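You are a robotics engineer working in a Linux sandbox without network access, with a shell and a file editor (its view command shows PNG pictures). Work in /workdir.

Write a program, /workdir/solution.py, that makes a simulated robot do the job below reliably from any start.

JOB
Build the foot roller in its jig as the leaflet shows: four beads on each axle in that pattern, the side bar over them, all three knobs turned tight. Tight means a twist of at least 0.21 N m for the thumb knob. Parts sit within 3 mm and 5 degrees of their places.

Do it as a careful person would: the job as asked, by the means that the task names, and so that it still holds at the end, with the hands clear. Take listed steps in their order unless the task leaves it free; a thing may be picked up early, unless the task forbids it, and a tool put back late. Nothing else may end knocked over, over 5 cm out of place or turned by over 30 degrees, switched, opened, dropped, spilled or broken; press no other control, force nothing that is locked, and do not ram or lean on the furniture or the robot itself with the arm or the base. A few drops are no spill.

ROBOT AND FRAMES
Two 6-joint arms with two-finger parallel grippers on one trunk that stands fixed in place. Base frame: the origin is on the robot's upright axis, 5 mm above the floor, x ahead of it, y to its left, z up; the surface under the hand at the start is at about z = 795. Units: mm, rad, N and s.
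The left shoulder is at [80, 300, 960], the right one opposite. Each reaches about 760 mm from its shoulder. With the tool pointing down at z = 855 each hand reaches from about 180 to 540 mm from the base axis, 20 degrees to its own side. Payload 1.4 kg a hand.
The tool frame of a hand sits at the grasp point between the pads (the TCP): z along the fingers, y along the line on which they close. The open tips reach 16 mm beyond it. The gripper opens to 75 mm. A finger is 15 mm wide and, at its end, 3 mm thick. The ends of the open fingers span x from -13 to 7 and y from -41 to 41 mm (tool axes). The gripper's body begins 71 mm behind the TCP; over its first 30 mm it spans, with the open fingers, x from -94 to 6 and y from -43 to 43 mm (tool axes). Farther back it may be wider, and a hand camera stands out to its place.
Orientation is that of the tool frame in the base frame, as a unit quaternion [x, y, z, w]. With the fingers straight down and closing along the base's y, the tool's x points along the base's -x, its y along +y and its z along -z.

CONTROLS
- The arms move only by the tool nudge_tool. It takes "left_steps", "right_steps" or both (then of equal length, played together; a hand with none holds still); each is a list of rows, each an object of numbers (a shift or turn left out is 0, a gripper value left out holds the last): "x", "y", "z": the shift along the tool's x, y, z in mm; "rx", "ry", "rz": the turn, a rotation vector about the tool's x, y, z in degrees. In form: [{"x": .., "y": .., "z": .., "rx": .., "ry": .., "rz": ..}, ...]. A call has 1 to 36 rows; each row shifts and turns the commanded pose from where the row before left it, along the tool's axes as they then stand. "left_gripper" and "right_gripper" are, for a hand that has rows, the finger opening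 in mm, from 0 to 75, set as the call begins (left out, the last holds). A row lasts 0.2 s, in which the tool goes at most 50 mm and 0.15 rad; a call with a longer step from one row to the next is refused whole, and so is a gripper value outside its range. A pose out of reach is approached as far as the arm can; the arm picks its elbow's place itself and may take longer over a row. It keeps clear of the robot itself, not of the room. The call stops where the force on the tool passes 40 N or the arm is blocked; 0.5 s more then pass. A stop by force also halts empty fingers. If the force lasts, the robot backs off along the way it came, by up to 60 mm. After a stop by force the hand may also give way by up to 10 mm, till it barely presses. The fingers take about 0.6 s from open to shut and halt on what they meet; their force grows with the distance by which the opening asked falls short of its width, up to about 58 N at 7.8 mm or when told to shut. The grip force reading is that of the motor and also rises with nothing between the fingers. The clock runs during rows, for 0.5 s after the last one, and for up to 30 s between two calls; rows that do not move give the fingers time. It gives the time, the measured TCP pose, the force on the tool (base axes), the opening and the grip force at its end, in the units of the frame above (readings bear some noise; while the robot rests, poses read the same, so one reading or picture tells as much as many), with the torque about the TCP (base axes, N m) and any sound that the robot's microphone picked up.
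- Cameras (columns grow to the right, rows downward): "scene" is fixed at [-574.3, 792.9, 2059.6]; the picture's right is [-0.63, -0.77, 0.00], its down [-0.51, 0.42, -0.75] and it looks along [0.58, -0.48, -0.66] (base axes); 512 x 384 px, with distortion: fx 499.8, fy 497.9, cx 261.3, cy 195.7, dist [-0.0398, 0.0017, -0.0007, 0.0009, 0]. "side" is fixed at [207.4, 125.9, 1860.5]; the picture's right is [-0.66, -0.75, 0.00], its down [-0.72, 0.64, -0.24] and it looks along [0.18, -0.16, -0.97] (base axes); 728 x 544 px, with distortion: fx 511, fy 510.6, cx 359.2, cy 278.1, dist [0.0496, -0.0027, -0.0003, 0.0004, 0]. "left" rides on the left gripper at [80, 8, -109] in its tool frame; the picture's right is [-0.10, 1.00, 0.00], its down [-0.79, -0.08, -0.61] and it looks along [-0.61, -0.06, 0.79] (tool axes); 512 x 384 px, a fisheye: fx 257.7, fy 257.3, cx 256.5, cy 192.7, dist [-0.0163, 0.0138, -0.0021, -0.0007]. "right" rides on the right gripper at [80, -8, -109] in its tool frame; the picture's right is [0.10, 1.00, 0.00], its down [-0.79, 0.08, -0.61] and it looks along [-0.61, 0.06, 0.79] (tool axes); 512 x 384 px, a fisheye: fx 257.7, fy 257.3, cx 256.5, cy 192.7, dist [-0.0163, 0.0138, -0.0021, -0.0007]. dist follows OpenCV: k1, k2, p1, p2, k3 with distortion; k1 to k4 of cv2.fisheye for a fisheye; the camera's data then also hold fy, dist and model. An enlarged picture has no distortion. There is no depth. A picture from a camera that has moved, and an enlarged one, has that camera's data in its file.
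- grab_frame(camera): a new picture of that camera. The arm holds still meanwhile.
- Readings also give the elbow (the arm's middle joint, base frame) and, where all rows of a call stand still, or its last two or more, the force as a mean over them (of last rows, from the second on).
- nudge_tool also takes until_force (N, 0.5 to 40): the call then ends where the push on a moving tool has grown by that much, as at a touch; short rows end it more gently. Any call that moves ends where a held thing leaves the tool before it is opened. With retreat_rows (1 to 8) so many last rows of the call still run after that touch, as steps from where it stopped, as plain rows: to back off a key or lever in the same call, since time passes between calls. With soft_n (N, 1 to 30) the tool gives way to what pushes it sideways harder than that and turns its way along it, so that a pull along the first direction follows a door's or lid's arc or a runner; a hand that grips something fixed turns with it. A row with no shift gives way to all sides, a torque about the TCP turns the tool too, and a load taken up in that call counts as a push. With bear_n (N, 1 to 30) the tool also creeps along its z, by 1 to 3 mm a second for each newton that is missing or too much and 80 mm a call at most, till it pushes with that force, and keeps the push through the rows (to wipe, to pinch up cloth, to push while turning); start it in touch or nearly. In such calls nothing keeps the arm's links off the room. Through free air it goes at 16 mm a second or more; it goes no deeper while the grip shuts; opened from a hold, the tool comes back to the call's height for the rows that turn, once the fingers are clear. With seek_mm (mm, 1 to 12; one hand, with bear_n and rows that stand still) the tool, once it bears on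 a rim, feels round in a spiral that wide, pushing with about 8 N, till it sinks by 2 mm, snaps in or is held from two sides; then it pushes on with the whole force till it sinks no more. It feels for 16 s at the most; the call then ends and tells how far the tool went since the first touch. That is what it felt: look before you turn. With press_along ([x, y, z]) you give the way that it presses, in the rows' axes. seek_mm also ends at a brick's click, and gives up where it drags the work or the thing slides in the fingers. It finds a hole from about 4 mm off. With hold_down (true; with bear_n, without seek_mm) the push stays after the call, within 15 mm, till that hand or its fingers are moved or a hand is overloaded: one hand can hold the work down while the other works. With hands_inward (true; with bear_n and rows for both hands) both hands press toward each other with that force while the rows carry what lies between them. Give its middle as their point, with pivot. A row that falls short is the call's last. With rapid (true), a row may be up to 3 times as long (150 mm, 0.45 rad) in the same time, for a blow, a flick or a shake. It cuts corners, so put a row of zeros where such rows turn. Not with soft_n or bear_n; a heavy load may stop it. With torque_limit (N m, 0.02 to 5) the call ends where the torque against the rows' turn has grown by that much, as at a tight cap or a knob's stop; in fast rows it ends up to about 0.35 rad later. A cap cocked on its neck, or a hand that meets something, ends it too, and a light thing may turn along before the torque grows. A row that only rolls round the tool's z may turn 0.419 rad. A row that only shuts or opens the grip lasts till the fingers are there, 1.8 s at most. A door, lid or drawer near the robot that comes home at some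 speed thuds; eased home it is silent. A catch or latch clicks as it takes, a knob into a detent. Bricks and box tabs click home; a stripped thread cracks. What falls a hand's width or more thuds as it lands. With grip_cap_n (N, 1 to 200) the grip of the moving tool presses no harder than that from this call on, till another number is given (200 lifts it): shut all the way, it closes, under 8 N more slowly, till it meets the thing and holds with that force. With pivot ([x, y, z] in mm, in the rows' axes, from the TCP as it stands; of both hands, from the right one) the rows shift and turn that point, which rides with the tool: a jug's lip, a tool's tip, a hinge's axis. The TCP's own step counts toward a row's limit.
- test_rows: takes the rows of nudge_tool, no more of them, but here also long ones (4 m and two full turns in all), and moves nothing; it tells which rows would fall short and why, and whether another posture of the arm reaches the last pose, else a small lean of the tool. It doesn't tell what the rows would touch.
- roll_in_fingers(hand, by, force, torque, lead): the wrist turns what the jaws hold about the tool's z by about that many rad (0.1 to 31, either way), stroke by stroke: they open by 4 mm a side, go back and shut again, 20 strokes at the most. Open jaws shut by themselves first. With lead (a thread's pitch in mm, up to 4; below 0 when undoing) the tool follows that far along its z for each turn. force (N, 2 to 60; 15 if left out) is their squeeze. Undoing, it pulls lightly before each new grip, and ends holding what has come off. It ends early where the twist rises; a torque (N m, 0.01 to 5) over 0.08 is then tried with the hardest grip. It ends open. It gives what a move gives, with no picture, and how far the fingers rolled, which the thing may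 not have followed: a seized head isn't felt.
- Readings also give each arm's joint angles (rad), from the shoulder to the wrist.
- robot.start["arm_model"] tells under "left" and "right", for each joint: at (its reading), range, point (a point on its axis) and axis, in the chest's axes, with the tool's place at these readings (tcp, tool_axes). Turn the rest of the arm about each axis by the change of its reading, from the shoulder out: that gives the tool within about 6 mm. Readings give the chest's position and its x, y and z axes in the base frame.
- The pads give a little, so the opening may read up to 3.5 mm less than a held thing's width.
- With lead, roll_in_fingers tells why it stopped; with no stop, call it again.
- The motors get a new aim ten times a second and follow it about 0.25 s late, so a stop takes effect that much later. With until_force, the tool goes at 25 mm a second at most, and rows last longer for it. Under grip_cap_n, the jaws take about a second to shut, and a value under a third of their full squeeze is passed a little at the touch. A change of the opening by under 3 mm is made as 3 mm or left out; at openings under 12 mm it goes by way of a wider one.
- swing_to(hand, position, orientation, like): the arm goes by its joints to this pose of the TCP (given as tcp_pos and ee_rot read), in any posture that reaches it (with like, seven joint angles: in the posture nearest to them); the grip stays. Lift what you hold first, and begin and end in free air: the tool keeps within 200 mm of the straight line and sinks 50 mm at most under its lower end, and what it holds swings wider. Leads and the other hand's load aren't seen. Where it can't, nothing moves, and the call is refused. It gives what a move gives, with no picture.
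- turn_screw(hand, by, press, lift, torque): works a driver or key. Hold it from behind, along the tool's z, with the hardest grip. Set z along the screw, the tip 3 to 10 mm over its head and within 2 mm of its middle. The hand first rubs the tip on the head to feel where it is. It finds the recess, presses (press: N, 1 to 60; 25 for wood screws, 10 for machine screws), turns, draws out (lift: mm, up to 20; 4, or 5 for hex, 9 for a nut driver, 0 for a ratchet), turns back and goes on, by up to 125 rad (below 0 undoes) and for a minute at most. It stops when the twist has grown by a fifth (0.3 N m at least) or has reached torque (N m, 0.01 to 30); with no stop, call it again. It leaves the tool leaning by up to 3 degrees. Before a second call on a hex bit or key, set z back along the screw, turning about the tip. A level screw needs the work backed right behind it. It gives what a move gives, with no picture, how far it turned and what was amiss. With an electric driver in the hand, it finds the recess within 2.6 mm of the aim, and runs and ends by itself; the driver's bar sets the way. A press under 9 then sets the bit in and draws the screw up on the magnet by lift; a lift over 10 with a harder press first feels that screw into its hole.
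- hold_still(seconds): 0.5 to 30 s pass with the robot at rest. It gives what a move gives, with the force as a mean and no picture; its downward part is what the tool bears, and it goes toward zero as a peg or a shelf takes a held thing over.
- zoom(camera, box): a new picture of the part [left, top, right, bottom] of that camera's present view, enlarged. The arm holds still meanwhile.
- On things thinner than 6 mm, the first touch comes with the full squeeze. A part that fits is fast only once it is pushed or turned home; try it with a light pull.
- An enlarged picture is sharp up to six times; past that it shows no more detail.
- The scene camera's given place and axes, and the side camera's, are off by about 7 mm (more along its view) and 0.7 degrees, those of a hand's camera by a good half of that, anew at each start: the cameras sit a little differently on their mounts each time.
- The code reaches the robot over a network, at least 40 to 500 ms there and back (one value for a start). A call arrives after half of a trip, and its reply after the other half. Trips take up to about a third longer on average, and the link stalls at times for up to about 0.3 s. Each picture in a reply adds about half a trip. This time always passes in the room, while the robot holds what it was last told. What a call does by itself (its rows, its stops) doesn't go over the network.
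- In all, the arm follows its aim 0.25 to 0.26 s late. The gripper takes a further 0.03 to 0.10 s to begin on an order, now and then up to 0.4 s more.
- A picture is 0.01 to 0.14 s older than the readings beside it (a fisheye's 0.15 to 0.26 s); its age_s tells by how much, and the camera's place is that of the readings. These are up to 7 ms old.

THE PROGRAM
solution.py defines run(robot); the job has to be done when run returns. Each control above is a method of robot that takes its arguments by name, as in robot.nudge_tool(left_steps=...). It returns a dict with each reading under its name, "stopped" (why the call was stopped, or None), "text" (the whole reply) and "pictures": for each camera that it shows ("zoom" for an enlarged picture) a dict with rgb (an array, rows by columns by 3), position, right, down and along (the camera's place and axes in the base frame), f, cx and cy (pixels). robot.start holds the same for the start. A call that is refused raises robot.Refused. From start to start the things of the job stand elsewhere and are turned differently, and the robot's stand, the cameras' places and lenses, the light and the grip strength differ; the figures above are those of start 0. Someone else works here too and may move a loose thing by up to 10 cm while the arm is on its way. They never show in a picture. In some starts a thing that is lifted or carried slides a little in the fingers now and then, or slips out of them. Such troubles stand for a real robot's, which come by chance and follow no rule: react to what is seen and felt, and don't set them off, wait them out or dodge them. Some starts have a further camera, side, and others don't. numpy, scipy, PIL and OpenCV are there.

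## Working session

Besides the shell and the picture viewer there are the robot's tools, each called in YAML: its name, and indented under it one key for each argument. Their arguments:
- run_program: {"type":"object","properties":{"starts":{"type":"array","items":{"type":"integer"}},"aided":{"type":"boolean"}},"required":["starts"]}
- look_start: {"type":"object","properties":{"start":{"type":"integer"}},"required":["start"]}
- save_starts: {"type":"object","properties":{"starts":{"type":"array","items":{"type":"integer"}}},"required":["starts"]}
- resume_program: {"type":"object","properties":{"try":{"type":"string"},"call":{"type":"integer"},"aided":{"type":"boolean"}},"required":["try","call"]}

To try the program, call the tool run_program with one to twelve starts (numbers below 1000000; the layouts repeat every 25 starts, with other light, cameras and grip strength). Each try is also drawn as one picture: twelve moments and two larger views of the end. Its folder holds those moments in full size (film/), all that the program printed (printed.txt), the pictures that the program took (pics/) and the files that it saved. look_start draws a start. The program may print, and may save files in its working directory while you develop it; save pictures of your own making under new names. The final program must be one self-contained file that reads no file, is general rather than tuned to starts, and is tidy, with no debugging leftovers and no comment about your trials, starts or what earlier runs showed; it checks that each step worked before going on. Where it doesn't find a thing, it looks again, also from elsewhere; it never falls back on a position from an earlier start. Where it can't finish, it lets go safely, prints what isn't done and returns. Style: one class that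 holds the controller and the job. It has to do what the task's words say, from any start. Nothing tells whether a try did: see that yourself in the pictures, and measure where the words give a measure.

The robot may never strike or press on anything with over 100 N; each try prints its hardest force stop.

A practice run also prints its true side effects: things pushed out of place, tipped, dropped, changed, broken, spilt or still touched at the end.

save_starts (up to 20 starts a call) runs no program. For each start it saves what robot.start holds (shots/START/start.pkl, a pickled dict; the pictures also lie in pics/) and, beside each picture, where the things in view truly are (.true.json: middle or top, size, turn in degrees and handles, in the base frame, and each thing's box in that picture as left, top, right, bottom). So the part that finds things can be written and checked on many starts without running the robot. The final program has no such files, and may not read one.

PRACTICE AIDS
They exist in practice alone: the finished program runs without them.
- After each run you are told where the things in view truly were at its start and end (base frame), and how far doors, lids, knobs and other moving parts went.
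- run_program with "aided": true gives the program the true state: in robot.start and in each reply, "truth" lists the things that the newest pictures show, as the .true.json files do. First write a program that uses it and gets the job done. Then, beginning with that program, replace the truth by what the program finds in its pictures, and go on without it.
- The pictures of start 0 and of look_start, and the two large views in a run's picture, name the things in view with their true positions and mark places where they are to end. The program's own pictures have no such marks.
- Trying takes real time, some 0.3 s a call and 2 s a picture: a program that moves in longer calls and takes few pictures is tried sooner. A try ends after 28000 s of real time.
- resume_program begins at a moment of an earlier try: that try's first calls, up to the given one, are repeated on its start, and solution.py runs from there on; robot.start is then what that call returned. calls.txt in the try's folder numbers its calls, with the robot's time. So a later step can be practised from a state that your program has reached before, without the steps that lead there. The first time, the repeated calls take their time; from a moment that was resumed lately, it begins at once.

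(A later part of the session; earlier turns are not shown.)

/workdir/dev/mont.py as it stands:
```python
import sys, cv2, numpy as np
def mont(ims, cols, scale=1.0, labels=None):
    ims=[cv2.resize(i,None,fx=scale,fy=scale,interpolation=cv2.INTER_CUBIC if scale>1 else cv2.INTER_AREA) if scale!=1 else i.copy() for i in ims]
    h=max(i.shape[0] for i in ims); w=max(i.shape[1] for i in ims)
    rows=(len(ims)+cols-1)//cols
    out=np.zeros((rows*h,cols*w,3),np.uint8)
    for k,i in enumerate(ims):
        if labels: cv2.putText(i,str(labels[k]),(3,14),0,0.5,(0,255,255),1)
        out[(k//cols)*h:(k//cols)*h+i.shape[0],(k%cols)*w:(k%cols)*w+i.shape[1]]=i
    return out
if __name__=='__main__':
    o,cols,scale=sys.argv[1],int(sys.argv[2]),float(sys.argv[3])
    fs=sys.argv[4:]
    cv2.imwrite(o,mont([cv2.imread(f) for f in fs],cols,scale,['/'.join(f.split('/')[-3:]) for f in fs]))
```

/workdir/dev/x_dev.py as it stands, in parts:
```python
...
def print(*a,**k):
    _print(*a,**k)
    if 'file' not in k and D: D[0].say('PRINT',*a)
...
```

```bash
cd /workdir/dev; export OMP_NUM_THREADS=1; python mv.py 4 420 037s110:534,535,538,539,576,577,585,586 && echo ok; cat ../src/c_sight.py
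```

```text
ok


# ---------------------------------------------------------------- fitting shapes to pictures

# How far a view's pose is usually off (turn, shift) once the arm is calibrated.
VIEW_SPREAD = np.array([0.003, 0.003, 0.003, 1.5, 1.5, 1.5])


def sample(image, pixels):
    flat = pixels.reshape(len(pixels), -1, 2).astype(np.float32)
    values = cv2.remap(image, flat, None, cv2.INTER_LINEAR, borderMode=cv2.BORDER_REPLICATE)
    return values.reshape(pixels.shape[:-1] + image.shape[2:])


def tones_of(rgb, blur):
    """Log brightness, and the log ratios of red to green and of green to blue."""
    logs = np.log(cv2.GaussianBlur(rgb.astype(np.float32), (0, 0), blur) + 20)
    return logs @ np.float32([[0.3, 1.5, 0], [0.5, -1.5, 1.5], [0.2, 0, -1.5]])


def mask_hand(view, seat, margin):
    """Marks the part of a view that neither the lens's rim nor its own hand covers."""
    lines = sight_lines(view, np.mgrid[1.5:view.rgb.shape[1]:4, 1.5:view.rgb.shape[0]:4].T)
    rays = apply(seat, lines[:, :, None] * np.arange(70, 200, 4)[:, None])
    clear = (hand_distance(rays, view.gap).min(axis=2) > margin) & (lines[..., 2] > 0.51)
    view.open = cv2.resize(np.pad(np.uint8(clear[1:-1, 1:-1]), 1), view.rgb.shape[1::-1], interpolation=cv2.INTER_NEAREST)


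def mask_things(view, things):
    """Leaves out what a view shows of these things."""
    for thing in things:
        pixels = project(view, apply(thing.pose, thing.shape.skin))
        cv2.fillConvexPoly(view.open, cv2.convexHull(np.clip(pixels, -9999, 9999).astype(np.int32)), 0)


def visible_edges(thing, view, others, most):
    """Points on the thing's outline and creases that the view shows, and their directions; in its own axes.

    In an enlarged view, points that would crowd into the same square mm of the picture count as one.
    """
    edges = thing.shape.fine_edges if view.fisheye is None else thing.shape.edges
    eye = apply(inv(thing.pose), view.pose[:3, 3])
    one, two = (np.sum((eye - edges[:, :3]) * edges[:, k:k + 3], axis=1) > 0 for k in (6, 9))
    edges = edges[(one != two) | (one & (edges[:, 12] > 0))]
    pixels = project(view, apply(thing.pose, edges[:, :3]))
    kept = np.flatnonzero(sample(view.open, pixels))
    if view.fisheye is None:
        kept = np.intersect1d(kept, np.unique((pixels * norm(eye) / view.focal).round() @ [1, 1e4], return_index=True)[1])
    edges = edges[kept[:most]]
    points = apply(thing.pose, edges[:, :3])
    sight = (view.pose[:3, 3] - points)[:, None]
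    rays = points[:, None] + unit(sight) * np.minimum(np.linspace(1.6, 11, 30) ** 2, norm(sight) - 25)[..., None]
    shown = thing_distance(thing, rays[:, :14]).min(axis=1) > np.clip(thing_distance(thing, points) - 0.2, -3.5, -0.7)
    for other in others:
        if other is not thing and norm(other.pose[:3, 3] - thing.pose[:3, 3]) < 200:
            shown &= thing_distance(other, rays).min(axis=1) > 0.7
    for tool, gap in view.hands:
        if norm(tool[:3, 3] - thing.pose[:3, 3]) < 220:
            shown &= hand_distance(apply(inv(tool), rays), gap).min(axis=1) > 1.2
    return edges[shown, :3], edges[shown, 3:6]


def edge_profiles(view, pose, edges, reach):
    """Across each edge: its point and direction, the offsets tried, and how much each looks like that edge."""
    points, along = apply(pose, edges[0]), edges[1] @ pose[:3, :3].T
    sight = unit(points - view.pose[:3, 3])
    across = unit(np.cross(along, sight))
    pixels, aside, onward = project(view, np.array([points, points + across, points + np.cross(sight, across)]))
    step = max(1 / np.median(norm(aside - pixels)), reach / 9)
    count = max(int(reach / step), 2) + 2
    offsets = np.arange(-count, count + 1) * step
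    grid = (pixels[:, None, None] + (aside - pixels)[:, None, None] * offsets[:, None, None]
            + (onward - pixels)[:, None, None] * step * np.array([-1, 0, 1])[:, None])
    tones = sample(view.tones, grid)
    change = norm((tones[:, 2:] - tones[:, :-2]).mean(axis=2))
    stray = norm(ndimage.uniform_filter1d(tones[:, :, 2] - tones[:, :, 0], 3, axis=1))[:, 1:-1]
    return points, across, offsets[1:-1], change, (change ** 2 - stray ** 2) / (change ** 2 + stray ** 2 + 0.002)


def edge_misses(view, pose, edges, reach):
    """For each edge point: itself, the way across, how far off the picture's edge is, the tolerance and the merit."""
    points, across, offsets, change, likeness = edge_profiles(view, pose, edges, reach)
    before, here, after = change[:, :-2], change[:, 1:-1], change[:, 2:]
    merit = np.maximum(likeness[:, 1:-1], 0) * (here >= before) * (here > after)
    rank = merit * np.sqrt(here) * np.exp(-1.5 * (offsets[1:-1] / offsets[-1]) ** 2)
    best = np.arange(len(points)), rank.argmax(axis=1)
    fraction = 0.5 * (after - before)[best] / np.maximum((2 * here - before - after)[best], 1e-6)
    misses = offsets[best[1] + 1] + np.clip(fraction, -1, 1) * (offsets[1] - offsets[0])
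    return points, across, misses, np.full(len(points), 0.3 * offsets[-1]), merit[best]


def fit(thing, views, spread, reaches, others=(), axes=np.eye(3), most=300, group=()):
    """Moves a thing so that its edges fall on those in the views; or else those of a group that moves with it.

    Spread tells how far it may be off (turn, shift) in the given axes. The result's support counts the edge
    points that the pictures bear out, and its score is their share. Its merit also weighs that share in the
    direction where it is least, so that wood grain and long straight edges don't pass for a part.
    """
    found = Record(shape=thing.shape, pose=thing.pose)
    scale = block_diag(axes, axes) / np.asarray(spread)
    prior = scale @ scale.T
    for k, reach in enumerate(reaches):
        members = [moved(each, found.pose @ inv(thing.pose)) for each in group or [thing]]
        if k % 2 == 0:
            outlines = [visible_edges(each, view, [*members, *others], each.shape.landmarks if group else most)
                        for view, each in product(views, members)]
        parts = [edge_misses(view, each.pose, edges, reach)
                 for (view, each), edges in zip(product(views, members), outlines) if len(edges[0]) > 4]
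        if not parts:
            return Record(shape=thing.shape, pose=thing.pose, support=0.0, score=0.0, merit=0.0)
        points, across, misses, widths, merits = map(np.concatenate, zip(*parts))
        rows, step = np.c_[np.cross(points - found.pose[:3, 3], across), across], np.zeros(6)
        for slack in (3, 1.5, 1):
            agreement = merits / (1 + ((misses - rows @ step) / (slack * widths)) ** 2)
            weighted = rows.T * 0.2 * agreement / widths ** 2
            step = np.linalg.solve(weighted @ rows + prior, weighted @ misses - prior @ difference(found.pose, thing.pose))
        found.pose, found.support = stepped(found.pose, step), agreement.sum()
        found.score = found.support / (len(points) + 10)
    least = eigvalsh(across.T * agreement @ across, across.T @ across + 10 * np.eye(3))[0]
    found.merit = (found.score + least) / 2
    return found


def register(view, thing, known):
    """Corrects the pose of a view of a thing by the known things round it; gives the correction."""
    fits = []
    for aside in (0, -2.5, 2.5, -5, 5):
        start, *group = (moved(each, rigid(shift=aside * view.pose[:3, 0])) for each in [thing, *known])
        fits.append(fit(start, [view], VIEW_SPREAD, (3, 2, 1.5, 1, 0.7, 0.7), [thing], group=group))
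    found = max(fits, key=lambda each: (each.support + 30) * (1 - norm((each.pose - thing.pose)[:3, 3] / 20) ** 2))
    change = thing.pose @ inv(found.pose)
    view.pose = change @ view.pose
    return change


def best_of(options):
    return max(options, key=lambda option: option.merit, default=None)


def best_fit(shape, poses, views, spread, reaches=(8, 6, 5, 4, 3, 2, 1.5, 1), **more):
    return best_of([fit(Record(shape=shape, pose=pose), views, spread, reaches, **more) for pose in poses])


def fit_held(thing, tool, views, others):
    """Finds a part near where the fingers are thought to have it; failing that, where it may have slid."""
    def near(poses, reaches=(3, 2, 2, 1.5, 1, 0.7)):
        return [fit(Record(shape=thing.shape, pose=pose), views, [0.03, 0.1, 0.03, 3, 2, 3],
                    np.maximum(reaches, thing.shape.roughness), others, tool[:3, :3]) for pose in poses]

    def likeliest(fits, doubt_per_mm=0.012):
        return max(fits, key=lambda each: each.score - doubt_per_mm * norm((each.pose - thing.pose)[:3, 3]))

    ways = (0, EZ, -EZ, heading_of(tool), -heading_of(tool), tool[:3, 1], -tool[:3, 1])
    found = likeliest(near([thing.pose], (5, 4, 3, 2, 1.5, 1, 0.7))
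                      + near([shifted(thing.pose, 2.5 * way) for way in ways]))
    if found.score < 0.4 + 0.05 * thing.shape.roughness:
        slides = [tool @ rigid(rot(EY * turn), (x, 0, z)) @ inv(tool) @ found.pose
                  for turn in (-0.3, 0, 0.3) for x, z in ((0, 0), (-7, 0), (7, 0), (0, -7), (0, 7))]
        sags = [shifted(thing.pose, -depth * EZ) for depth in range(5, 24, 3)]
        found = likeliest([found] + near(slides, (8, 6, 5, 4, 3, 2, 1.5, 1)) + near(sags), 0.007)
    if thing.shape is KNOB:
        # The fingers hide most of a knob from the side, so the fit is tried all along the nearer line of sight.
        sight = unit(min(((found.pose - view.pose)[:3, 3] for view in views), key=norm))
        found = likeliest(near([shifted(found.pose, 1.5 * step * sight) for step in range(-4, 5)], (1.5, 1, 1, 0.7)))
    return found


def level_shifts(reach):
    return np.mgrid[-reach:reach + 1:4, -reach:reach + 1:4, :1].reshape(3, -1).T


def comb(shape, poses, shifts, views):
    """The few poses, each under its best shift, whose outlines the pictures bear out at all."""
    scores, counts = np.zeros((len(poses), len(shifts))), np.full(len(poses), 10)
    for (i, pose), view in product(enumerate(poses), views):
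        points, along = visible_edges(Record(shape=shape, pose=pose), view, (), 80)
        if len(points):
            pixels, onward = project(view, apply(pose, [points, points + along]))
            onward = unit(onward - pixels) * 2 * view.focal / norm((pose - view.pose)[:3, 3])
            grid = pixels + project(view, pose[:3, 3] + shifts[:, None]) - project(view, pose[:3, 3])
            stray, change = (norm(sample(view.tones, grid + way) - sample(view.tones, grid - way)) ** 2
                             for way in (onward, onward[:, ::-1] * [1, -1]))
            scores[i] += np.sum((change - stray) / (change + stray + 0.01), axis=1)
            counts[i] += len(points)
    best = scores.max(axis=1) / counts
    return [shifted(poses[i], shifts[scores[i].argmax()]) for i in np.argsort(-best)[:4] if best[i] > 0.2]
```

View /workdir/v/a.png

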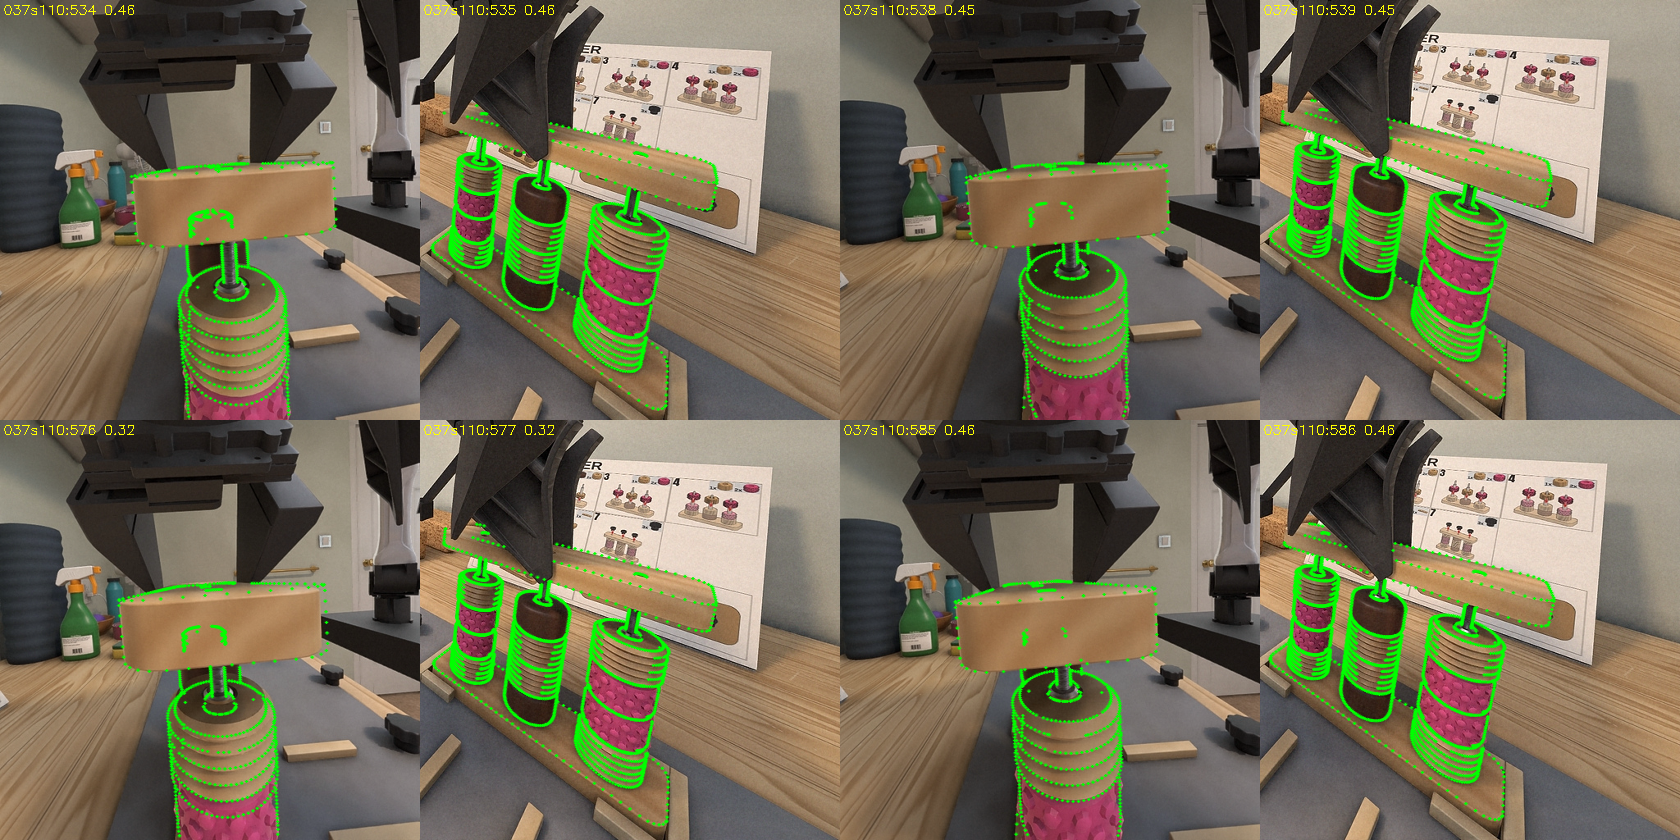

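```bash
cd /workdir; cat > dev/t110.py <<'E'
import re,glob,sys
for b in sys.argv[1:]:
  for f in sorted(glob.glob(f'/workdir/runs/{b}_*/log.txt')):
    L=open(f).read().split('\n')
    try:
        i=[k for k,l in enumerate(L) if 'CK STEP 12' in l][0]
    except IndexError: continue
    j=([k for k,l in enumerate(L) if 'CK STEP 13' in l]+[len(L)])[0]
    seg=L[i:j]
    way=[l.split('way')[1] for l in seg if ' way ' in l]
    sc=[float(m.group(1)) for l in seg if (m:=re.search(r'see_load ([\d.]+) .*\] \[.*\] \[',l))]
    s=int(f.split('start')[1].split('/')[0])
    print(f.split('/')[3],'L%d'%(s%25),'sinks',sum(' sink ' in l for l in seg),'stirs',sum(' stir ' in l for l in seg),'scores %.2f-%.2f'%(min(sc),max(sc)) if sc else '',way[:2])
E
python dev/t110.py 031 032 036 037; cat src/b_shapes.py
```

```text
031_start50 L0 sinks 1 stirs 0 scores 0.43-0.47 [' lean 40 head -89 low 0 sweep 0 merit -2.7 eye [ 208. -102.  243.]']
031_start51 L1 sinks 1 stirs 0 scores 0.48-0.56 [' lean 46 head -89 low 0 sweep 0 merit -3.2 eye [ 199. -100.  180.]']
031_start52 L2 sinks 1 stirs 1 scores 0.39-0.56 [' lean 45 head -84 low 0 sweep 0 merit -1.9 eye [ 199. -167.  178.]']
031_start53 L3 sinks 1 stirs 0 scores 0.46-0.52 [' lean 45 head -89 low 0 sweep 0 merit -3.0 eye [198. -69. 191.]']
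031_start54 L4 sinks 1 stirs 0 scores 0.46-0.53 [' lean 39 head 84 low 0 sweep 0 merit -3.4 eye [233.  28. 176.]']
031_start55 L5 sinks 1 stirs 0 scores 0.51-0.56 [' lean 61 head 90 low 0 sweep 0 merit -18.6 eye [299.  -4. 268.]']
031_start56 L6 sinks 1 stirs 0 scores 0.41-0.54 [' lean 40 head 89 low 0 sweep 0 merit -4.3 eye [203. -32. 180.]']
031_start58 L8 sinks 2 stirs 1 scores 0.43-0.59 [' lean 30 head -90 low 0 sweep 0 merit -3.1 eye [168. -94. 180.]']
031_start62 L12 sinks 1 stirs 1 scores 0.47-0.56 [' lean 57 head 87 low 0 sweep 0 merit -10.2 eye [300.  75. 246.]']
031_start66 L16 sinks 2 stirs 2 scores 0.41-0.51 [' lean 50 head 87 low 0 sweep 0 merit -7.9 eye [256. -74. 177.]']
031_start69 L19 sinks 1 stirs 0 scores 0.42-0.57 [' lean 30 head 83 low 0 sweep 0 merit -4.0 eye [190. -85. 178.]']
031_start73 L23 sinks 6 stirs 0  []
032_start76 L1 sinks 1 stirs 0 scores 0.44-0.54 [' lean 45 head -89 low 0 sweep 0 merit -3.1 eye [200. -99. 180.]']
032_start77 L2 sinks 1 stirs 0 scores 0.46-0.55 [' lean 45 head -84 low 0 sweep 0 merit -2.0 eye [ 199. -169.  178.]']
032_start78 L3 sinks 1 stirs 0 scores 0.45-0.47 [' lean 50 head -90 low 0 sweep 0 merit -3.8 eye [ 220. -126.  245.]']
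032_start79 L4 sinks 1 stirs 0 scores 0.49-0.53 [' lean 45 head 83 low 0 sweep 0 merit -3.0 eye [248.   9. 245.]']
032_start80 L5 sinks 1 stirs 0 scores 0.41-0.57 [' lean 61 head 90 low 0 sweep 0 merit -18.8 eye [298.  18. 253.]']
032_start83 L8 sinks 1 stirs 0 scores 0.34-0.47 [' lean 35 head -89 low 0 sweep 0 merit -3.1 eye [182. -80. 242.]']
032_start87 L12 sinks 1 stirs 0 scores 0.46-0.52 [' lean 57 head 87 low 0 sweep 0 merit -10.7 eye [302.  74. 245.]']
032_start90 L15 sinks 1 stirs 0 scores 0.49-0.50 [' lean 45 head -91 low 0 sweep 0 merit -2.9 eye [136. -85. 288.]']
032_start91 L16 sinks 1 stirs 0 scores 0.48-0.52 [' lean 51 head 85 low 0 sweep 0 merit -6.9 eye [298. -29. 261.]']
032_start94 L19 sinks 1 stirs 0 scores 0.52-0.57 [' lean 24 head 85 low 0 sweep 0 merit -4.2 eye [191. -83. 180.]', ' lean 30 head 84 low 0 sweep 0 merit -4.1 eye [192. -83. 182.]']
032_start95 L20 sinks 1 stirs 0 scores 0.44-0.59 [' lean 35 head 89 low 0 sweep 0 merit -3.9 eye [231. -36. 178.]']
032_start98 L23 sinks 1 stirs 0 scores 0.51-0.57 [' lean 65 head -86 low 0 sweep 0 merit -23.1 eye [ 324. -103.  253.]']
036_start100 L0 sinks 1 stirs 0 scores 0.36-0.42 [' lean 40 head -89 2 eye [ 208. -102.  242.]']
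036_start107 L7 sinks 1 stirs 1 scores 0.49-0.54 [' lean 46 head 87 2 eye [257. -40. 179.]']
036_start108 L8 sinks 1 stirs 0 scores 0.43-0.59 [' lean 29 head -90 2 eye [167. -94. 179.]']
036_start111 L11 sinks 1 stirs 0 scores 0.35-0.47 [' lean 49 head 91 2 eye [240.  -6. 192.]']
036_start113 L13 sinks 1 stirs 0 scores 0.37-0.44 [' lean 40 head -87 2 eye [196. -98. 242.]']
036_start114 L14 sinks 2 stirs 1 scores 0.35-0.53 [' lean 40 head -89 2 eye [ 183. -117.  245.]']
036_start117 L17 sinks 1 stirs 0 scores 0.50-0.51 [' lean 39 head 88 2 eye [217.  -4. 178.]']
036_start118 L18 sinks 1 stirs 1 scores 0.31-0.46 [' lean 45 head -91 2 eye [ 189. -154.  239.]']
036_start120 L20 sinks 1 stirs 1 scores 0.43-0.54 [' lean 35 head 90 2 eye [232. -38. 177.]']
036_start122 L22 sinks 1 stirs 1 scores 0.34-0.50 [' lean 45 head 94 2 eye [207. 114. 260.]']
036_start124 L24 sinks 1 stirs 0 scores 0.40-0.49 [' lean 40 head -89 2 eye [ 184. -142.  241.]']
036_start148 L23 sinks 1 stirs 0 scores 0.40-0.58 [' lean 61 head -85 2 eye [379. -68. 244.]']
037_start101 L1 sinks 1 stirs 0 scores 0.45-0.48 [' lean 45 head -90 2 eye [214. -89. 243.]']
037_start102 L2 sinks 1 stirs 0 scores 0.41-0.52 [' lean 45 head -84 2 eye [ 199. -167.  177.]']
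037_start103 L3 sinks 1 stirs 1 scores 0.34-0.52 [' lean 46 head -90 2 eye [ 207. -136.  177.]']
037_start105 L5 sinks 1 stirs 1 scores 0.56-0.64 [' lean 58 head 90 2 eye [301.  -2. 263.]']
037_start109 L9 sinks 1 stirs 0 scores 0.52-0.57 [' lean 35 head 85 2 eye [224.  16. 178.]']
037_start110 L10 sinks 5 stirs 5 scores 0.30-0.48 [' lean 50 head -91 2 eye [262. -57. 243.]']
037_start112 L12 sinks 1 stirs 1 scores 0.57-0.63 [' lean 56 head 85 2 eye [301.  71. 244.]']
037_start115 L15 sinks 1 stirs 0 scores 0.40-0.42 [' lean 45 head -91 2 eye [ 190. -139.  241.]']
037_start116 L16 sinks 1 stirs 1 scores 0.48-0.56 [' lean 50 head 84 2 eye [255. -78. 177.]']
037_start119 L19 sinks 3 stirs 3 scores 0.43-0.54 [' lean 30 head 84 2 eye [174. -45. 291.]']
037_start131 L6 sinks 1 stirs 0 scores 0.52-0.57 [' lean 40 head 89 2 eye [201. -32. 180.]']
037_start133 L8 sinks 1 stirs 0 scores 0.46-0.52 [' lean 30 head -89 2 eye [182. -79. 242.]']


# ---------------------------------------------------------------- shapes

def swept(profile, creases=(), core=(0, 0), at=(0, 0, 0), sides=40, grain=3):
    """Edge pieces of a (radius, height) profile that runs from the top down, round a rectangular core.

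    Each row holds a piece's middle, its direction, the normals of its two faces and whether it is a crease.
    """
    rings, sharp = [profile[0]], [False]
    for i, (a, b) in enumerate(zip(profile, profile[1:]), 1):
        pieces = int(abs(a[1] - b[1]) // grain) + 1
        rings += list(np.linspace(a, b, pieces + 1)[1:])
        sharp += [False] * (pieces - 1) + [i in creases]
    angles = (np.arange(sides + 1) + 0.5) * 2 * np.pi / sides
    outward = np.c_[np.cos(angles), np.sin(angles), 0 * angles]
    path = np.c_[np.sign(outward) * [*core, 0] + at, outward]
    path = np.vstack([np.linspace(a, b, int(norm(a - b) // 5) + 1, endpoint=False) for a, b in zip(path, path[1:])])
    corners = np.array([path[:, :3] + max(r, 0.01) * path[:, 3:] + h * EZ for r, h in rings])
    around, down = np.roll(corners, -1, axis=1) - corners, np.diff(corners, axis=0)
    faces = unit(np.cross(down, around[1:] + around[:-1]))
    marks = np.array(sharp)[:, None, None] + 0 * corners[..., :1]
    level = np.dstack([(corners + around / 2)[1:-1], unit(around[1:-1]), faces[:-1], faces[1:], marks[1:-1]])
    upright = np.dstack([corners[:-1] + down / 2, -unit(down), np.roll(faces, 1, axis=1), faces, 0 * marks[1:]])
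    edges = np.vstack([level.reshape(-1, 13), upright.reshape(-1, 13)])
    convex = np.sum(np.cross(edges[:, 6:9], edges[:, 9:12]) * edges[:, 3:6], axis=1) > 0.02
    return edges[convex | (edges[:, 12] > 0)]


def mirrored(profile):
    return profile + [(r, -h) for r, h in profile[::-1]]


def make_shape(name, edges, blocks, fine_edges=None, roughness=0, landmarks=250, **more):
    """Fine edges are for enlarged pictures; a rough outline strays from them by some mm.

    Once the shape is built in, so many of its edge points serve as landmarks: few, if it has play.
    Blocks are rounded slabs that fill the shape: x, y, bottom, top, radius and half the core's sides.
    A part also has the width and the height (waist) at which it is gripped, how much higher that may be
    (leeway), the grip's force, its weight, how far its foot is under its middle, the radius of a close look
    at it (span), the turns that leave it looking the same, how well it has to be lined up (turn, shift)
    and the tilts, in degrees, at which it can be put down.
    """
    skin = [swept([(0, top), (r / 2, top), (r, top), (r, low), (0, low)], (1,), core, (x, y, 0), 16)[:, :3]
            for x, y, low, top, r, *core in blocks]
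    edges, fine_edges = (np.random.default_rng(0).permutation(np.vstack(each)) for each in (edges, fine_edges or edges))
    return Record(name=name, edges=edges, fine_edges=fine_edges, roughness=roughness, landmarks=landmarks,
                  blocks=np.array(blocks, float), skin=np.unique(np.vstack(skin).round(), axis=0), **more)


def bead_edges(shoulder, creases, **density):
    profile = mirrored([(6.6, 9), (6.6, 12.2), (7.4, 13)] + shoulder)
    return [swept(profile, [i for crease in creases for i in (crease, len(profile) - 1 - crease)], **density)]


def make_bead(name, outline, relief=None, roughness=0):
    """The outline, and the relief that shows only in enlarged pictures, are each a shoulder's profile and its creases."""
    return make_shape(name, bead_edges(*outline), [(0, 0, -13, 13, 17, 0, 0), (0, 0, -9, 9, 21, 0, 0)],
                      bead_edges(*relief or outline, sides=80, grain=1.5), roughness, landmarks=60,
                      width=42, waist=0, leeway=10.5, squeeze=30, weight=0.2, foot=13, span=40,
                      turns=SPINS + [FLIP @ spin for spin in SPINS], tolerance=[0.03, 0.03, 0.15, 0.9, 0.9, 2.5],
                      tilts=(0, 30, 90))


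SPIN = 10 * DEG
SPINS = [rigid(rot(-EZ * SPIN * i)) for i in range(36)]
FLIP = rigid(rot(EY * np.pi))
AXLES = (-60, 0, 60)
SLAB_CORE = (83, 15.5)
SHOULDER, STUD_TOP = 106, 130
GROOVED = make_bead("grooved bead", ([(17.7, 13), (20.8, 10.3)], (1, 3)),
                    ([(18, 13), (21, 10.4), (18, 7.8), (21, 5.2), (18, 2.6), (21, 0.05)], (1, 3)))
KNOBBLY = make_bead("knobbly bead", ([(17.5, 13), (19.5, 11), (20.3, 8)], (1,)),
                    ([(17.5, 13), (19, 11.5), (19, 9.5), (20.1, 8)], (1, 3)), roughness=3)
SMOOTH = make_bead("smooth bead", ([(16, 13), (18.5, 12.3), (20.3, 10.5), (21, 8)], (1,)))
KNOB = make_shape("thumb knob",
                  [swept([(0, 11.5), (13.2, 11.5), (14.4, 10.3), (14.4, 1.2), (8.5, 1.2)]),
                   swept([(8.5, 1.2), (8.5, -11.2), (0, -11.2)], grain=0.7)],
                  [(0, 0, 1, 11.5, 14.5, 0, 0), (0, 0, -11.5, 2, 8.5, 0, 0)],
                  [swept([(0, 11.5), (13.7, 11.5), (14.5, 10.7), (14.5, 1.5), (8.85, 1.5), (8.85, -11), (8.35, -11.5),
                          (0, -11.5)], sides=60, grain=0.9)],
                  width=29, waist=6, leeway=9.5, squeeze=30, weight=0.1, foot=11.5, span=28,
                  turns=SPINS, tolerance=[0.03, 0.03, 0.15, 0.6, 0.6, 2], tilts=(0, 15, 70, 100))
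BAR = make_shape("side bar",
                 [swept(mirrored([(0, 8), (12, 8)]), (1, 2), SLAB_CORE, sides=24)]
                 + [swept([(3.8, -8), (3.3, -7.5), (3.3, 7.5), (3.8, 8)], (1, 2), at=x * EX, sides=24) for x in AXLES],
                 [(0, 0, -8, 8, 12, *SLAB_CORE)], width=55, waist=1, leeway=6.5, squeeze=55, weight=1.0, foot=8, span=110,
                 turns=SPINS[::18], tolerance=[0.02, 0.02, 0.009, 0.7, 0.7, 2], tilts=(0,))
STUD = [(0, STUD_TOP), (1.9, STUD_TOP), (2.8, STUD_TOP - 0.9), (2.8, SHOULDER)]
# The lower bar with its axles, and the jig: two brackets and, on the robot's side (y), two battens.
FRAME = make_shape("frame",
                   [swept(STUD, at=x * EX, sides=24, grain=0.7) for x in AXLES]
                   + [swept([(2.8, SHOULDER), (5, SHOULDER), (5.9, SHOULDER - 1), (5.9, 0)], at=x * EX, sides=24)
                      for x in AXLES] + [swept([(0, 0), (12, 0), (12, -1)], (1,), SLAB_CORE, sides=24)],
                   [(0, 0, -16, 0, 12, *SLAB_CORE)] + [(x, 0, 0, SHOULDER, 6, 0, 0) for x in AXLES]
                   + [(x, 0, SHOULDER, STUD_TOP, 3, 0, 0) for x in AXLES]
                   + [(x, 0, -16, -3, 1, 23, 38) for x in (-82, 82)] + [(x, 98, -16, -7, 1, 4, 31) for x in (-32, 32)])
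BOARD = 8.0


def thing_distance(thing, points):
    """Roughly how far points lie outside a thing; negative inside."""
    x, y, z = apply(inv(thing.pose), points).T
    return np.min([np.maximum(np.hypot(np.maximum(abs(x - a) - long, 0), np.maximum(abs(y - b) - wide, 0)) - r,
                              np.maximum(low - z, z - top))
                   for a, b, low, top, r, long, wide in thing.shape.blocks], axis=0).T


def on_board(frame, points):
    """How far inside the edge of the jig's base board points lie."""
    return np.min([300, 135] - abs(apply(inv(frame.pose), points)[..., :2] - [0, 61]), axis=-1)


def finger_distance(points, gap):
    """Roughly how far points, in tool axes, lie outside the fingers."""
    x, y, z = points.T
    beyond = abs(y) - gap / 2
    thickness = np.interp(z, [-50, -20, 0, 14], [25, 10, 5, 3])
    slope = np.interp(x, [-94, -75, -55, -37, -5], [-56, -50, -38, -20, 15])
    return np.max([-beyond, beyond - thickness, x - 6, -94 - x, 0.75 * (z - slope), -66 - z], axis=0).T


# Boxes (least and greatest corner, tool axes) round the palm, the wrist, the camera's stalk and the camera.
HAND_BOXES = np.array([[[-95, -48, -92], [6, 48, -64]], [[-94, -34, -205], [-12, 34, -92]],
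                       [[-12, -13, -127], [70, 13, -116]], [[66, -19, -136], [95, 19, -107]]])
HAND_SKIN = np.vstack([list(product(*np.linspace(*box, 4).T)) for box in HAND_BOXES]
                      + [list(product((-15, 6), (-30, 0, 30), (-40, -13, 14)))])
# Points that fence off an arm's pedestal and the beam under it, counted from the pedestal's foot.
PEDESTAL = np.array([(80 * np.cos(a), 80 * np.sin(a), z) for a in np.arange(-1.6, 1.7, 0.2) for z in range(0, 200, 20)]
                    + list(product((60, 80, 100), range(-300, 300, 20), (20, 40, 60))))


def hand_distance(points, gap, body_margin=0):
    """How far points, in tool axes, lie outside the whole hand."""
    body = np.min([np.maximum(low - points, points - high).max(axis=-1) for low, high in HAND_BOXES], axis=0)
    return np.minimum(finger_distance(points, gap), body - body_margin)


def hand_outline(gap):
    """The points of the hand that can come lowest, in tool axes."""
    tips = [(x, side * (gap / 2 + y), 14) for x in (-6, 6) for y in (0, 3) for side in (-1, 1)]
    return np.vstack([tips] + [list(product(*box.T)) for box in HAND_BOXES[:2]]
                     + [(80 + 15 * np.cos(a), y, -121 + 15 * np.sin(a)) for a in (0, np.pi / 2) for y in (-19, 19)])
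```

```bash
cd /workdir; cat dev/x_dev.py dev/x_j.py; cat dev/lib.py; cat dev/mv.py
```

```text
import pickle, time, os, traceback, hashlib
np.set_printoptions(precision=2, suppress=True, linewidth=220)
SHAPES={x.name:x for x in (GROOVED,KNOBBLY,SMOOTH,KNOB,BAR,FRAME)}
def TP(p,az,t): return rigid(tool_turn(az*DEG,t*DEG),p)
def slim(v): return Record(**{k:x for k,x in vars(v).items() if k not in ('tones',)})
def dd(a,b): x=difference(a,b); return '[%.1f %.1f %.1f | %.1f %.1f %.1f]'%(*(x[:3]/DEG),*x[3:])
class Pk(pickle.Pickler):
    def persistent_id(s,o): return o.name if isinstance(o,Record) and hasattr(o,'skin') else None
class Up(pickle.Unpickler):
    def persistent_load(s,n): return SHAPES[n]
def dump(o,p):
    with open(p,'wb') as f: Pk(f).dump(o)
def key_of(r): return hashlib.md5(repr([np.round(r[k],3).tolist() for k in ('left_tcp_pos','right_tcp_pos','left_joint angles')]).encode()).hexdigest()[:10]
def nm(t): return '%s(%.0f,%.0f,%.0f t%.0f)'%(t.shape.name.replace('thumb knob','T').replace('side bar','B')[0],*t.pose[:3,3],np.arccos(np.clip(t.pose[2,2],-1,1))/DEG)
_fit=fit; D=[]
def fit(thing,views,*a,**k):
    f=_fit(thing,views,*a,**k)
    if views and not k.get('group') and all(v.fisheye is None for v in views) and f.score>=getattr(views[0],'best',Record(score=-1)).score:
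        views[0].best=f; views[0].first=getattr(views[0],'first',thing.pose); f.regs=[v.reg for v in views if hasattr(v,'reg')]
        for i,v in enumerate(views):
            v.fits=[Record(shape=t.shape,pose=t.pose,score=f.score) for t in (f,*getattr(v,'known',()))]; v.others=[] if f.regs else list(k.get('others',())); v.start=views[0].first
    return f
_register=register
def register(v,t,known):
    v.raw=v.pose; c=_register(v,t,known); v.reg=(c@t.pose-t.pose)[:3,3]; v.known=[Record(shape=k.shape,pose=k.pose) for k in known]; return c
def tagged(name):
    g=getattr(FootRollerJob,name)
    def w(s,*a,**k):
        old=s.tag; s.tag=(old+'.' if old else '')+name.replace('first_',''); n=len(s.shots)
        try: return g(s,*a,**k)
        finally:
            for v in s.shots[n:]:
                if hasattr(v,'best'):
                    f=v.best; s.say('  fit@%d'%v.call,v.tag.split('.')[-1],'%.2f'%f.score,dd(f.pose,v.first),*([apply(inv(s.frame.pose),f.pose[:3,3]).round(1),np.ravel(f.regs).round(1)] if f.regs else [])); del v.best
            s.tag=old
    setattr(FootRollerJob,name,w)
for _n in ('first_tour','tour','take','see_load','height_of','tighten','enter'): tagged(_n)
_print=print
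def print(*a,**k):
    _print(*a,**k)
    if 'file' not in k and D: D[0].say('PRINT',*a)
class Dev(FootRollerJob):
    SKIP=('robot','reply','f','shots','data','moves','views','kept','t0','resumed')
    def __init__(s, robot):
        s.f=open('log.txt','w'); s.shots=[]; s.data=[]; s.moves=[]; s.calls=0; s.tag=''; s.t0=time.time(); s.resumed=robot.start['clock']>0
        if s.resumed:
            s.robot,s.reply=robot,robot.start; vars(s).update(Up(open(open('/workdir/dev/resume.txt').read().strip(),'rb')).load())
            FootRollerJob.note(s,robot.start)
        else: super().__init__(robot)
        s.L,s.R=s.arms; D.append(s)
    def state(s): return {k:v for k,v in vars(s).items() if k not in s.SKIP}
    def checkpoint(s,name=''):
        st=s.state(); st['lenses']={k:{**v,'rgb':np.broadcast_to(np.zeros((1,1,0),np.uint8),(384,512,0))} for k,v in s.lenses.items()}
        dump(st,'ck_%d.pkl'%s.calls); s.say('CK',name)
    def survey(s):
        if s.resumed: return
        p='/workdir/dev/cache/%s.pkl'%key_of(s.robot.start)
        if CACHE and os.path.exists(p):
            st=Up(open(p,'rb')).load()
            for a,b in zip(s.arms,st['arms']):
                a.faults,a.level,a.stations=b.faults,b.level,b.stations
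                s.play(a,[solve_joints(a,shifted(a.command,[-30,20*a.side,80]))]+[a.stations[-1]]*4,gap=0)
            for k in ('things','frame','clutter'): setattr(s,k,st[k])
        else:
            super().survey()
            try: dump(s.state(),p)
            except OSError: pass
        s.say('frame',s.frame.pose[:3,3],round(bearing(s.frame.pose[:3,0])/DEG),round(s.frame.score,2),getattr(s,'miss',0))
    def find_parts(s,views):
        super().find_parts(views); s.flush(); s.say('parts',' '.join(nm(t)+'/%.2f'%t.merit for t in s.things))
    def add(s,part):
        s.flush(); s.checkpoint('STEP %d %s t=%.0f'%(len(s.built),part.shape.name,time.time()-s.t0)); super().add(part)
    def take(s,g):
        s.say('take',g.arm.name,nm(g.thing),'lean %.0f head %.0f merit %.1f'%(np.arccos(-g.grip[2,2])/DEG,bearing(g.tool[:3,2]-g.tool[:3,0])/DEG,g.merit)); super().take(g); s.say(' gap',g.arm.gap,'load',dd(inv(g.arm.load.pose),g.grip) if g.thing.shape is BAR else (g.arm.load.pose[:3,2:].T.ravel()))
    def set_down(s,g): s.say('set_down',nm(g.thing)); super().set_down(g)
    def post(s,o,p,tools):
        super().post(o,p,tools); T=tools[0]
        s.say(' way lean %.0f head %.0f'%(np.arccos(-T[2,2])/DEG,bearing(T[:3,2]-T[:3,0])/DEG),len(tools),'eye',(tool_pose(o)@camera_seat(o))[:3,3].round())
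    def settle(s,a,goal,tol,pivot=(0,0,0),tries=10):
        c=s.calls; ok=super().settle(a,goal,tol,pivot,tries); H=rigid(shift=pivot)
        if not ok or 'tighten' not in s.tag: s.say('  settle',ok,s.calls-c,dd(tool_pose(a)@H,goal@H))
        return ok
    def sink(s,a,*k,**kw):
        h=tool_pose(a)[2,3]; super().sink(a,*k,**kw); x=h-tool_pose(a)[2,3]; s.say('  sink %.1f'%x,s.reply[a.name+'_contact_force']); return x
    def stir(s,a,g):
        c=s.calls; T=tool_pose(a); super().stir(a,g); s.say('  stir',s.calls-c,dd(tool_pose(a),T))
    def twist(s,a,w,ang,**k):
        x=super().twist(a,w,ang,**k); s.say('  twist %.0f %.2f g %.1f'%(ang/DEG,x,a.gap)); return x
    def say(s,*a): print('[%d %.0f]'%(s.calls,s.reply['clock']),*a,file=s.f,flush=True)
    def note(s,o):
        s.calls+=1; before=[a.joints for a in s.arms]; super().note(o)
        s.moves.append((s.calls,s.tag,[(a.aim,a.joints,b,o[a.name+'_contact_force'],o[a.name+'_ft_torque'],a.gap) for a,b in zip(s.arms,before)]))
        if o['stopped']: s.say('STOP',o['stopped'])
        e=s.extra()
        if e: s.say('TEXT',e)
    def extra(s): return ' | '.join(x for x in s.reply['text'].split('\n') if not x.startswith(('left_','right_','chest','clock','right joints','left joints')))
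    def show(s,a,tag=''):
        h=a.name; s.say(tag,'at',tool_pose(a)[:3,3].round(1),'lag',np.round((a.aim-aim_for(a,a.joints,0))*1000).astype(int),'F',s.reply[h+'_contact_force'],'T',s.reply[h+'_ft_torque'],'g',a.gap,s.reply[h+'_grasp_force'])
    def look(s,*a,**k):
        v=super().look(*a,**k); s.calls+=1; v.tag=s.tag; v.call=s.calls; v.fits=[]; s.shots.append(v); return v
    def flush(s):
        s.kept=[]
        for v in s.shots:
            w=slim(v); w.rgb=cv2.imencode('.jpg',v.rgb,[cv2.IMWRITE_JPEG_QUALITY,97,cv2.IMWRITE_JPEG_SAMPLING_FACTOR,cv2.IMWRITE_JPEG_SAMPLING_FACTOR_444])[1] if v.fisheye is None else cv2.imencode('.png',v.rgb)[1]; w.open=cv2.imencode('.png',v.open)[1]; s.kept.append(w)
        s.shots=[]
        with open('views.pkl','ab') as f: Pk(f).dump(s.kept)
        s.kept=[]
    def save(s):
        s.flush(); dump((s.arms,s.data,s.moves),'data.pkl')
CACHE=False
def run(robot):
    d=Dev(robot)
    try: main(d)
    except Exception: d.say(traceback.format_exc()); print(traceback.format_exc()[-300:])
    finally: d.save()
def main(d):
    d.build(); d.say('END t=%.0f'%(time.time()-d.t0))
import sys, pickle, glob, os
sys.path.insert(0,'/workdir/dev')
from mont import mont
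def load_src(g, parts=None):
    for f in sorted(glob.glob('/workdir/src/*.py')):
        if parts is None or os.path.basename(f)[0] in parts:
            exec(compile(open(f).read(),f,'exec'),g)
load_src(globals())
np.set_printoptions(precision=2, suppress=True, linewidth=220)
def ld(p): return pickle.load(open(p,'rb'))
def bgr(v): return np.ascontiguousarray(v.rgb[:,:,::-1])
ALL=(0,1,3,5,8,12,15,18,19,20,22,23)
SH={'grooved roller bead':GROOVED,'knobbly roller bead':KNOBBLY,'smooth roller bead':SMOOTH,'thumb knob':KNOB,'roller side bar':BAR}
def dset(s):
    arms,sp,th,V=ld(f'/workdir/dev/d{s}.pkl'); M={}
    for v in V:
        v.tones=tones_of(v.rgb,1.1 if v.fisheye is None else .6)
        if v.tag=='survey':
            if v.hand not in M: mask_hand(v,camera_seat(arms[v.hand]),2.5); M[v.hand]=v.open
            v.open=M[v.hand]
        else: v.open=np.pad(np.ones(np.array(v.rgb.shape[:2])-8,np.uint8),4)
        v.hands=[(v.tools[h],v.gaps[h]) for h in v.tools] if v.tag!='survey' else []
    return arms,sp,th,V
def draw(v,things,im=None,col=(0,255,0),others=(),k=1):
    if im is None: im=cv2.resize(bgr(v),None,fx=k,fy=k,interpolation=cv2.INTER_CUBIC)
    for t in things:
        p,_=visible_edges(t,v,others,600)
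        for u in project(v,apply(t.pose,p)): cv2.circle(im,tuple(int(x) for x in np.clip(((u+.5)*k-.5)*16,-1e5,1e5)),16,col,-1,cv2.LINE_AA,4)
    return im
def tilt(T): return np.arccos(np.clip(T[2,2],-1,1))/DEG

def rviews(d):
    V=ld(d+'/views.pkl')
    for v in V: v.tones=tones_of(v.rgb,1.1 if v.fisheye is None else .6)
    return V
def untone(im): return np.clip(np.exp(np.nan_to_num(im)@np.linalg.inv(np.float32([[0.3, 1.5, 0], [0.5, -1.5, 1.5], [0.2, 0, -1.5]])))-20,0,255).astype(np.uint8)[:,:,::-1].copy()
def cellxy(p): return (int((p[1]+640)/2),int((p[0]-160)/2))
SHAPES={x.name:x for x in (GROOVED,KNOBBLY,SMOOTH,KNOB,BAR,FRAME)}
class Up(pickle.Unpickler):
    def persistent_load(s,n): return SHAPES[n]
def ld(p): return Up(open(p,'rb')).load()
def vw(run):
    out={}
    with open(f'/workdir/runs/{run}/views.pkl','rb') as f:
        while f.peek(1): out.update({v.call:v for v in Up(f).load()})
    return out
def toned(v):
    if v.rgb.ndim<3: v.rgb,v.open=cv2.imdecode(v.rgb,1),cv2.imdecode(v.open,0)
    if not hasattr(v,'tones'): v.tones=tones_of(v.rgb,1.1 if v.fisheye is None else .6)
    return v
def ck(run,call):
    c=max(int(f.split('ck_')[1][:-4]) for f in glob.glob(f'/workdir/runs/{run}/ck_*.pkl') if int(f.split('ck_')[1][:-4])<=call); return Record(**ld(f'/workdir/runs/{run}/ck_{c}.pkl'))
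def dd(a,b): x=difference(a,b); return '[%.1f %.1f %.1f | %.1f %.1f %.1f]'%(*(x[:3]/DEG),*x[3:])
def drawfit(V,start,f,anchors,others=()):
    out=[]
    for i,v in enumerate(V):
        m=rigid(shift=start[:3,3]); C=stepped(m,f.state[6*i+6:6*i+12])@inv(m) if anchors else np.eye(4)
        T=[Record(shape=t.shape,pose=C@t.pose) for t in (f,*anchors)]
        out.append(np.ascontiguousarray(draw(v,T,others=T+[o for o in others if not any(o is a for a in anchors)])[::-1,::-1]))
    return out
def nm(t): return '%s(%.0f,%.0f,%.0f t%.0f)'%(t.shape.name.replace('thumb knob','T').replace('side bar','B')[0],*t.pose[:3,3],tilt(t.pose))+('/%.2f'%t.score if hasattr(t,'score') else '')
def job(run,call):
    J=FootRollerJob.__new__(FootRollerJob); vars(J).update(vars(ck(run,call))); J.frame.pose=J.frame.pose@SPINS[18*(J.frame.pose[0,1]>0)]; return J
def tours(run):
    T=[]; last=None
    for v in vw(run).values():
        if v.tag=='tour':
            if last!='tour' or (v.hand=='left' and T[-1][-1].hand=='right'): T.append([])
            T[-1].append(v)
        last=v.tag
    return T
from lib import *
ims=[]
for a in sys.argv[3:]:
    run,calls=a.split(':'); V=vw(run.replace('s','_start'))
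    for c in calls.split(','):
        v=toned(V[int(c)]); k=float(sys.argv[2])/v.rgb.shape[0]
        im=draw(v,v.fits,others=list(v.fits)+getattr(v,'others',[]),k=k) if v.fits else cv2.resize(bgr(v),None,fx=k,fy=k)
        im=np.ascontiguousarray(im[::-1,::-1]); cv2.putText(im,'%s:%s %s'%(run,c,'%.2f'%v.fits[0].score if v.fits else ''),(3,14),0,.45,(0,255,255)); ims.append(im)
n=int(sys.argv[1]); h=max(i.shape[0] for i in ims); w=max(i.shape[1] for i in ims)
ims=[np.pad(i,((0,h-i.shape[0]),(0,w-i.shape[1]),(0,0))) for i in ims]; ims+=[ims[0]*0]*(-len(ims)%n)
cv2.imwrite('/workdir/v/a.png',np.vstack([np.hstack(ims[i:i+n]) for i in range(0,len(ims),n)]))
```

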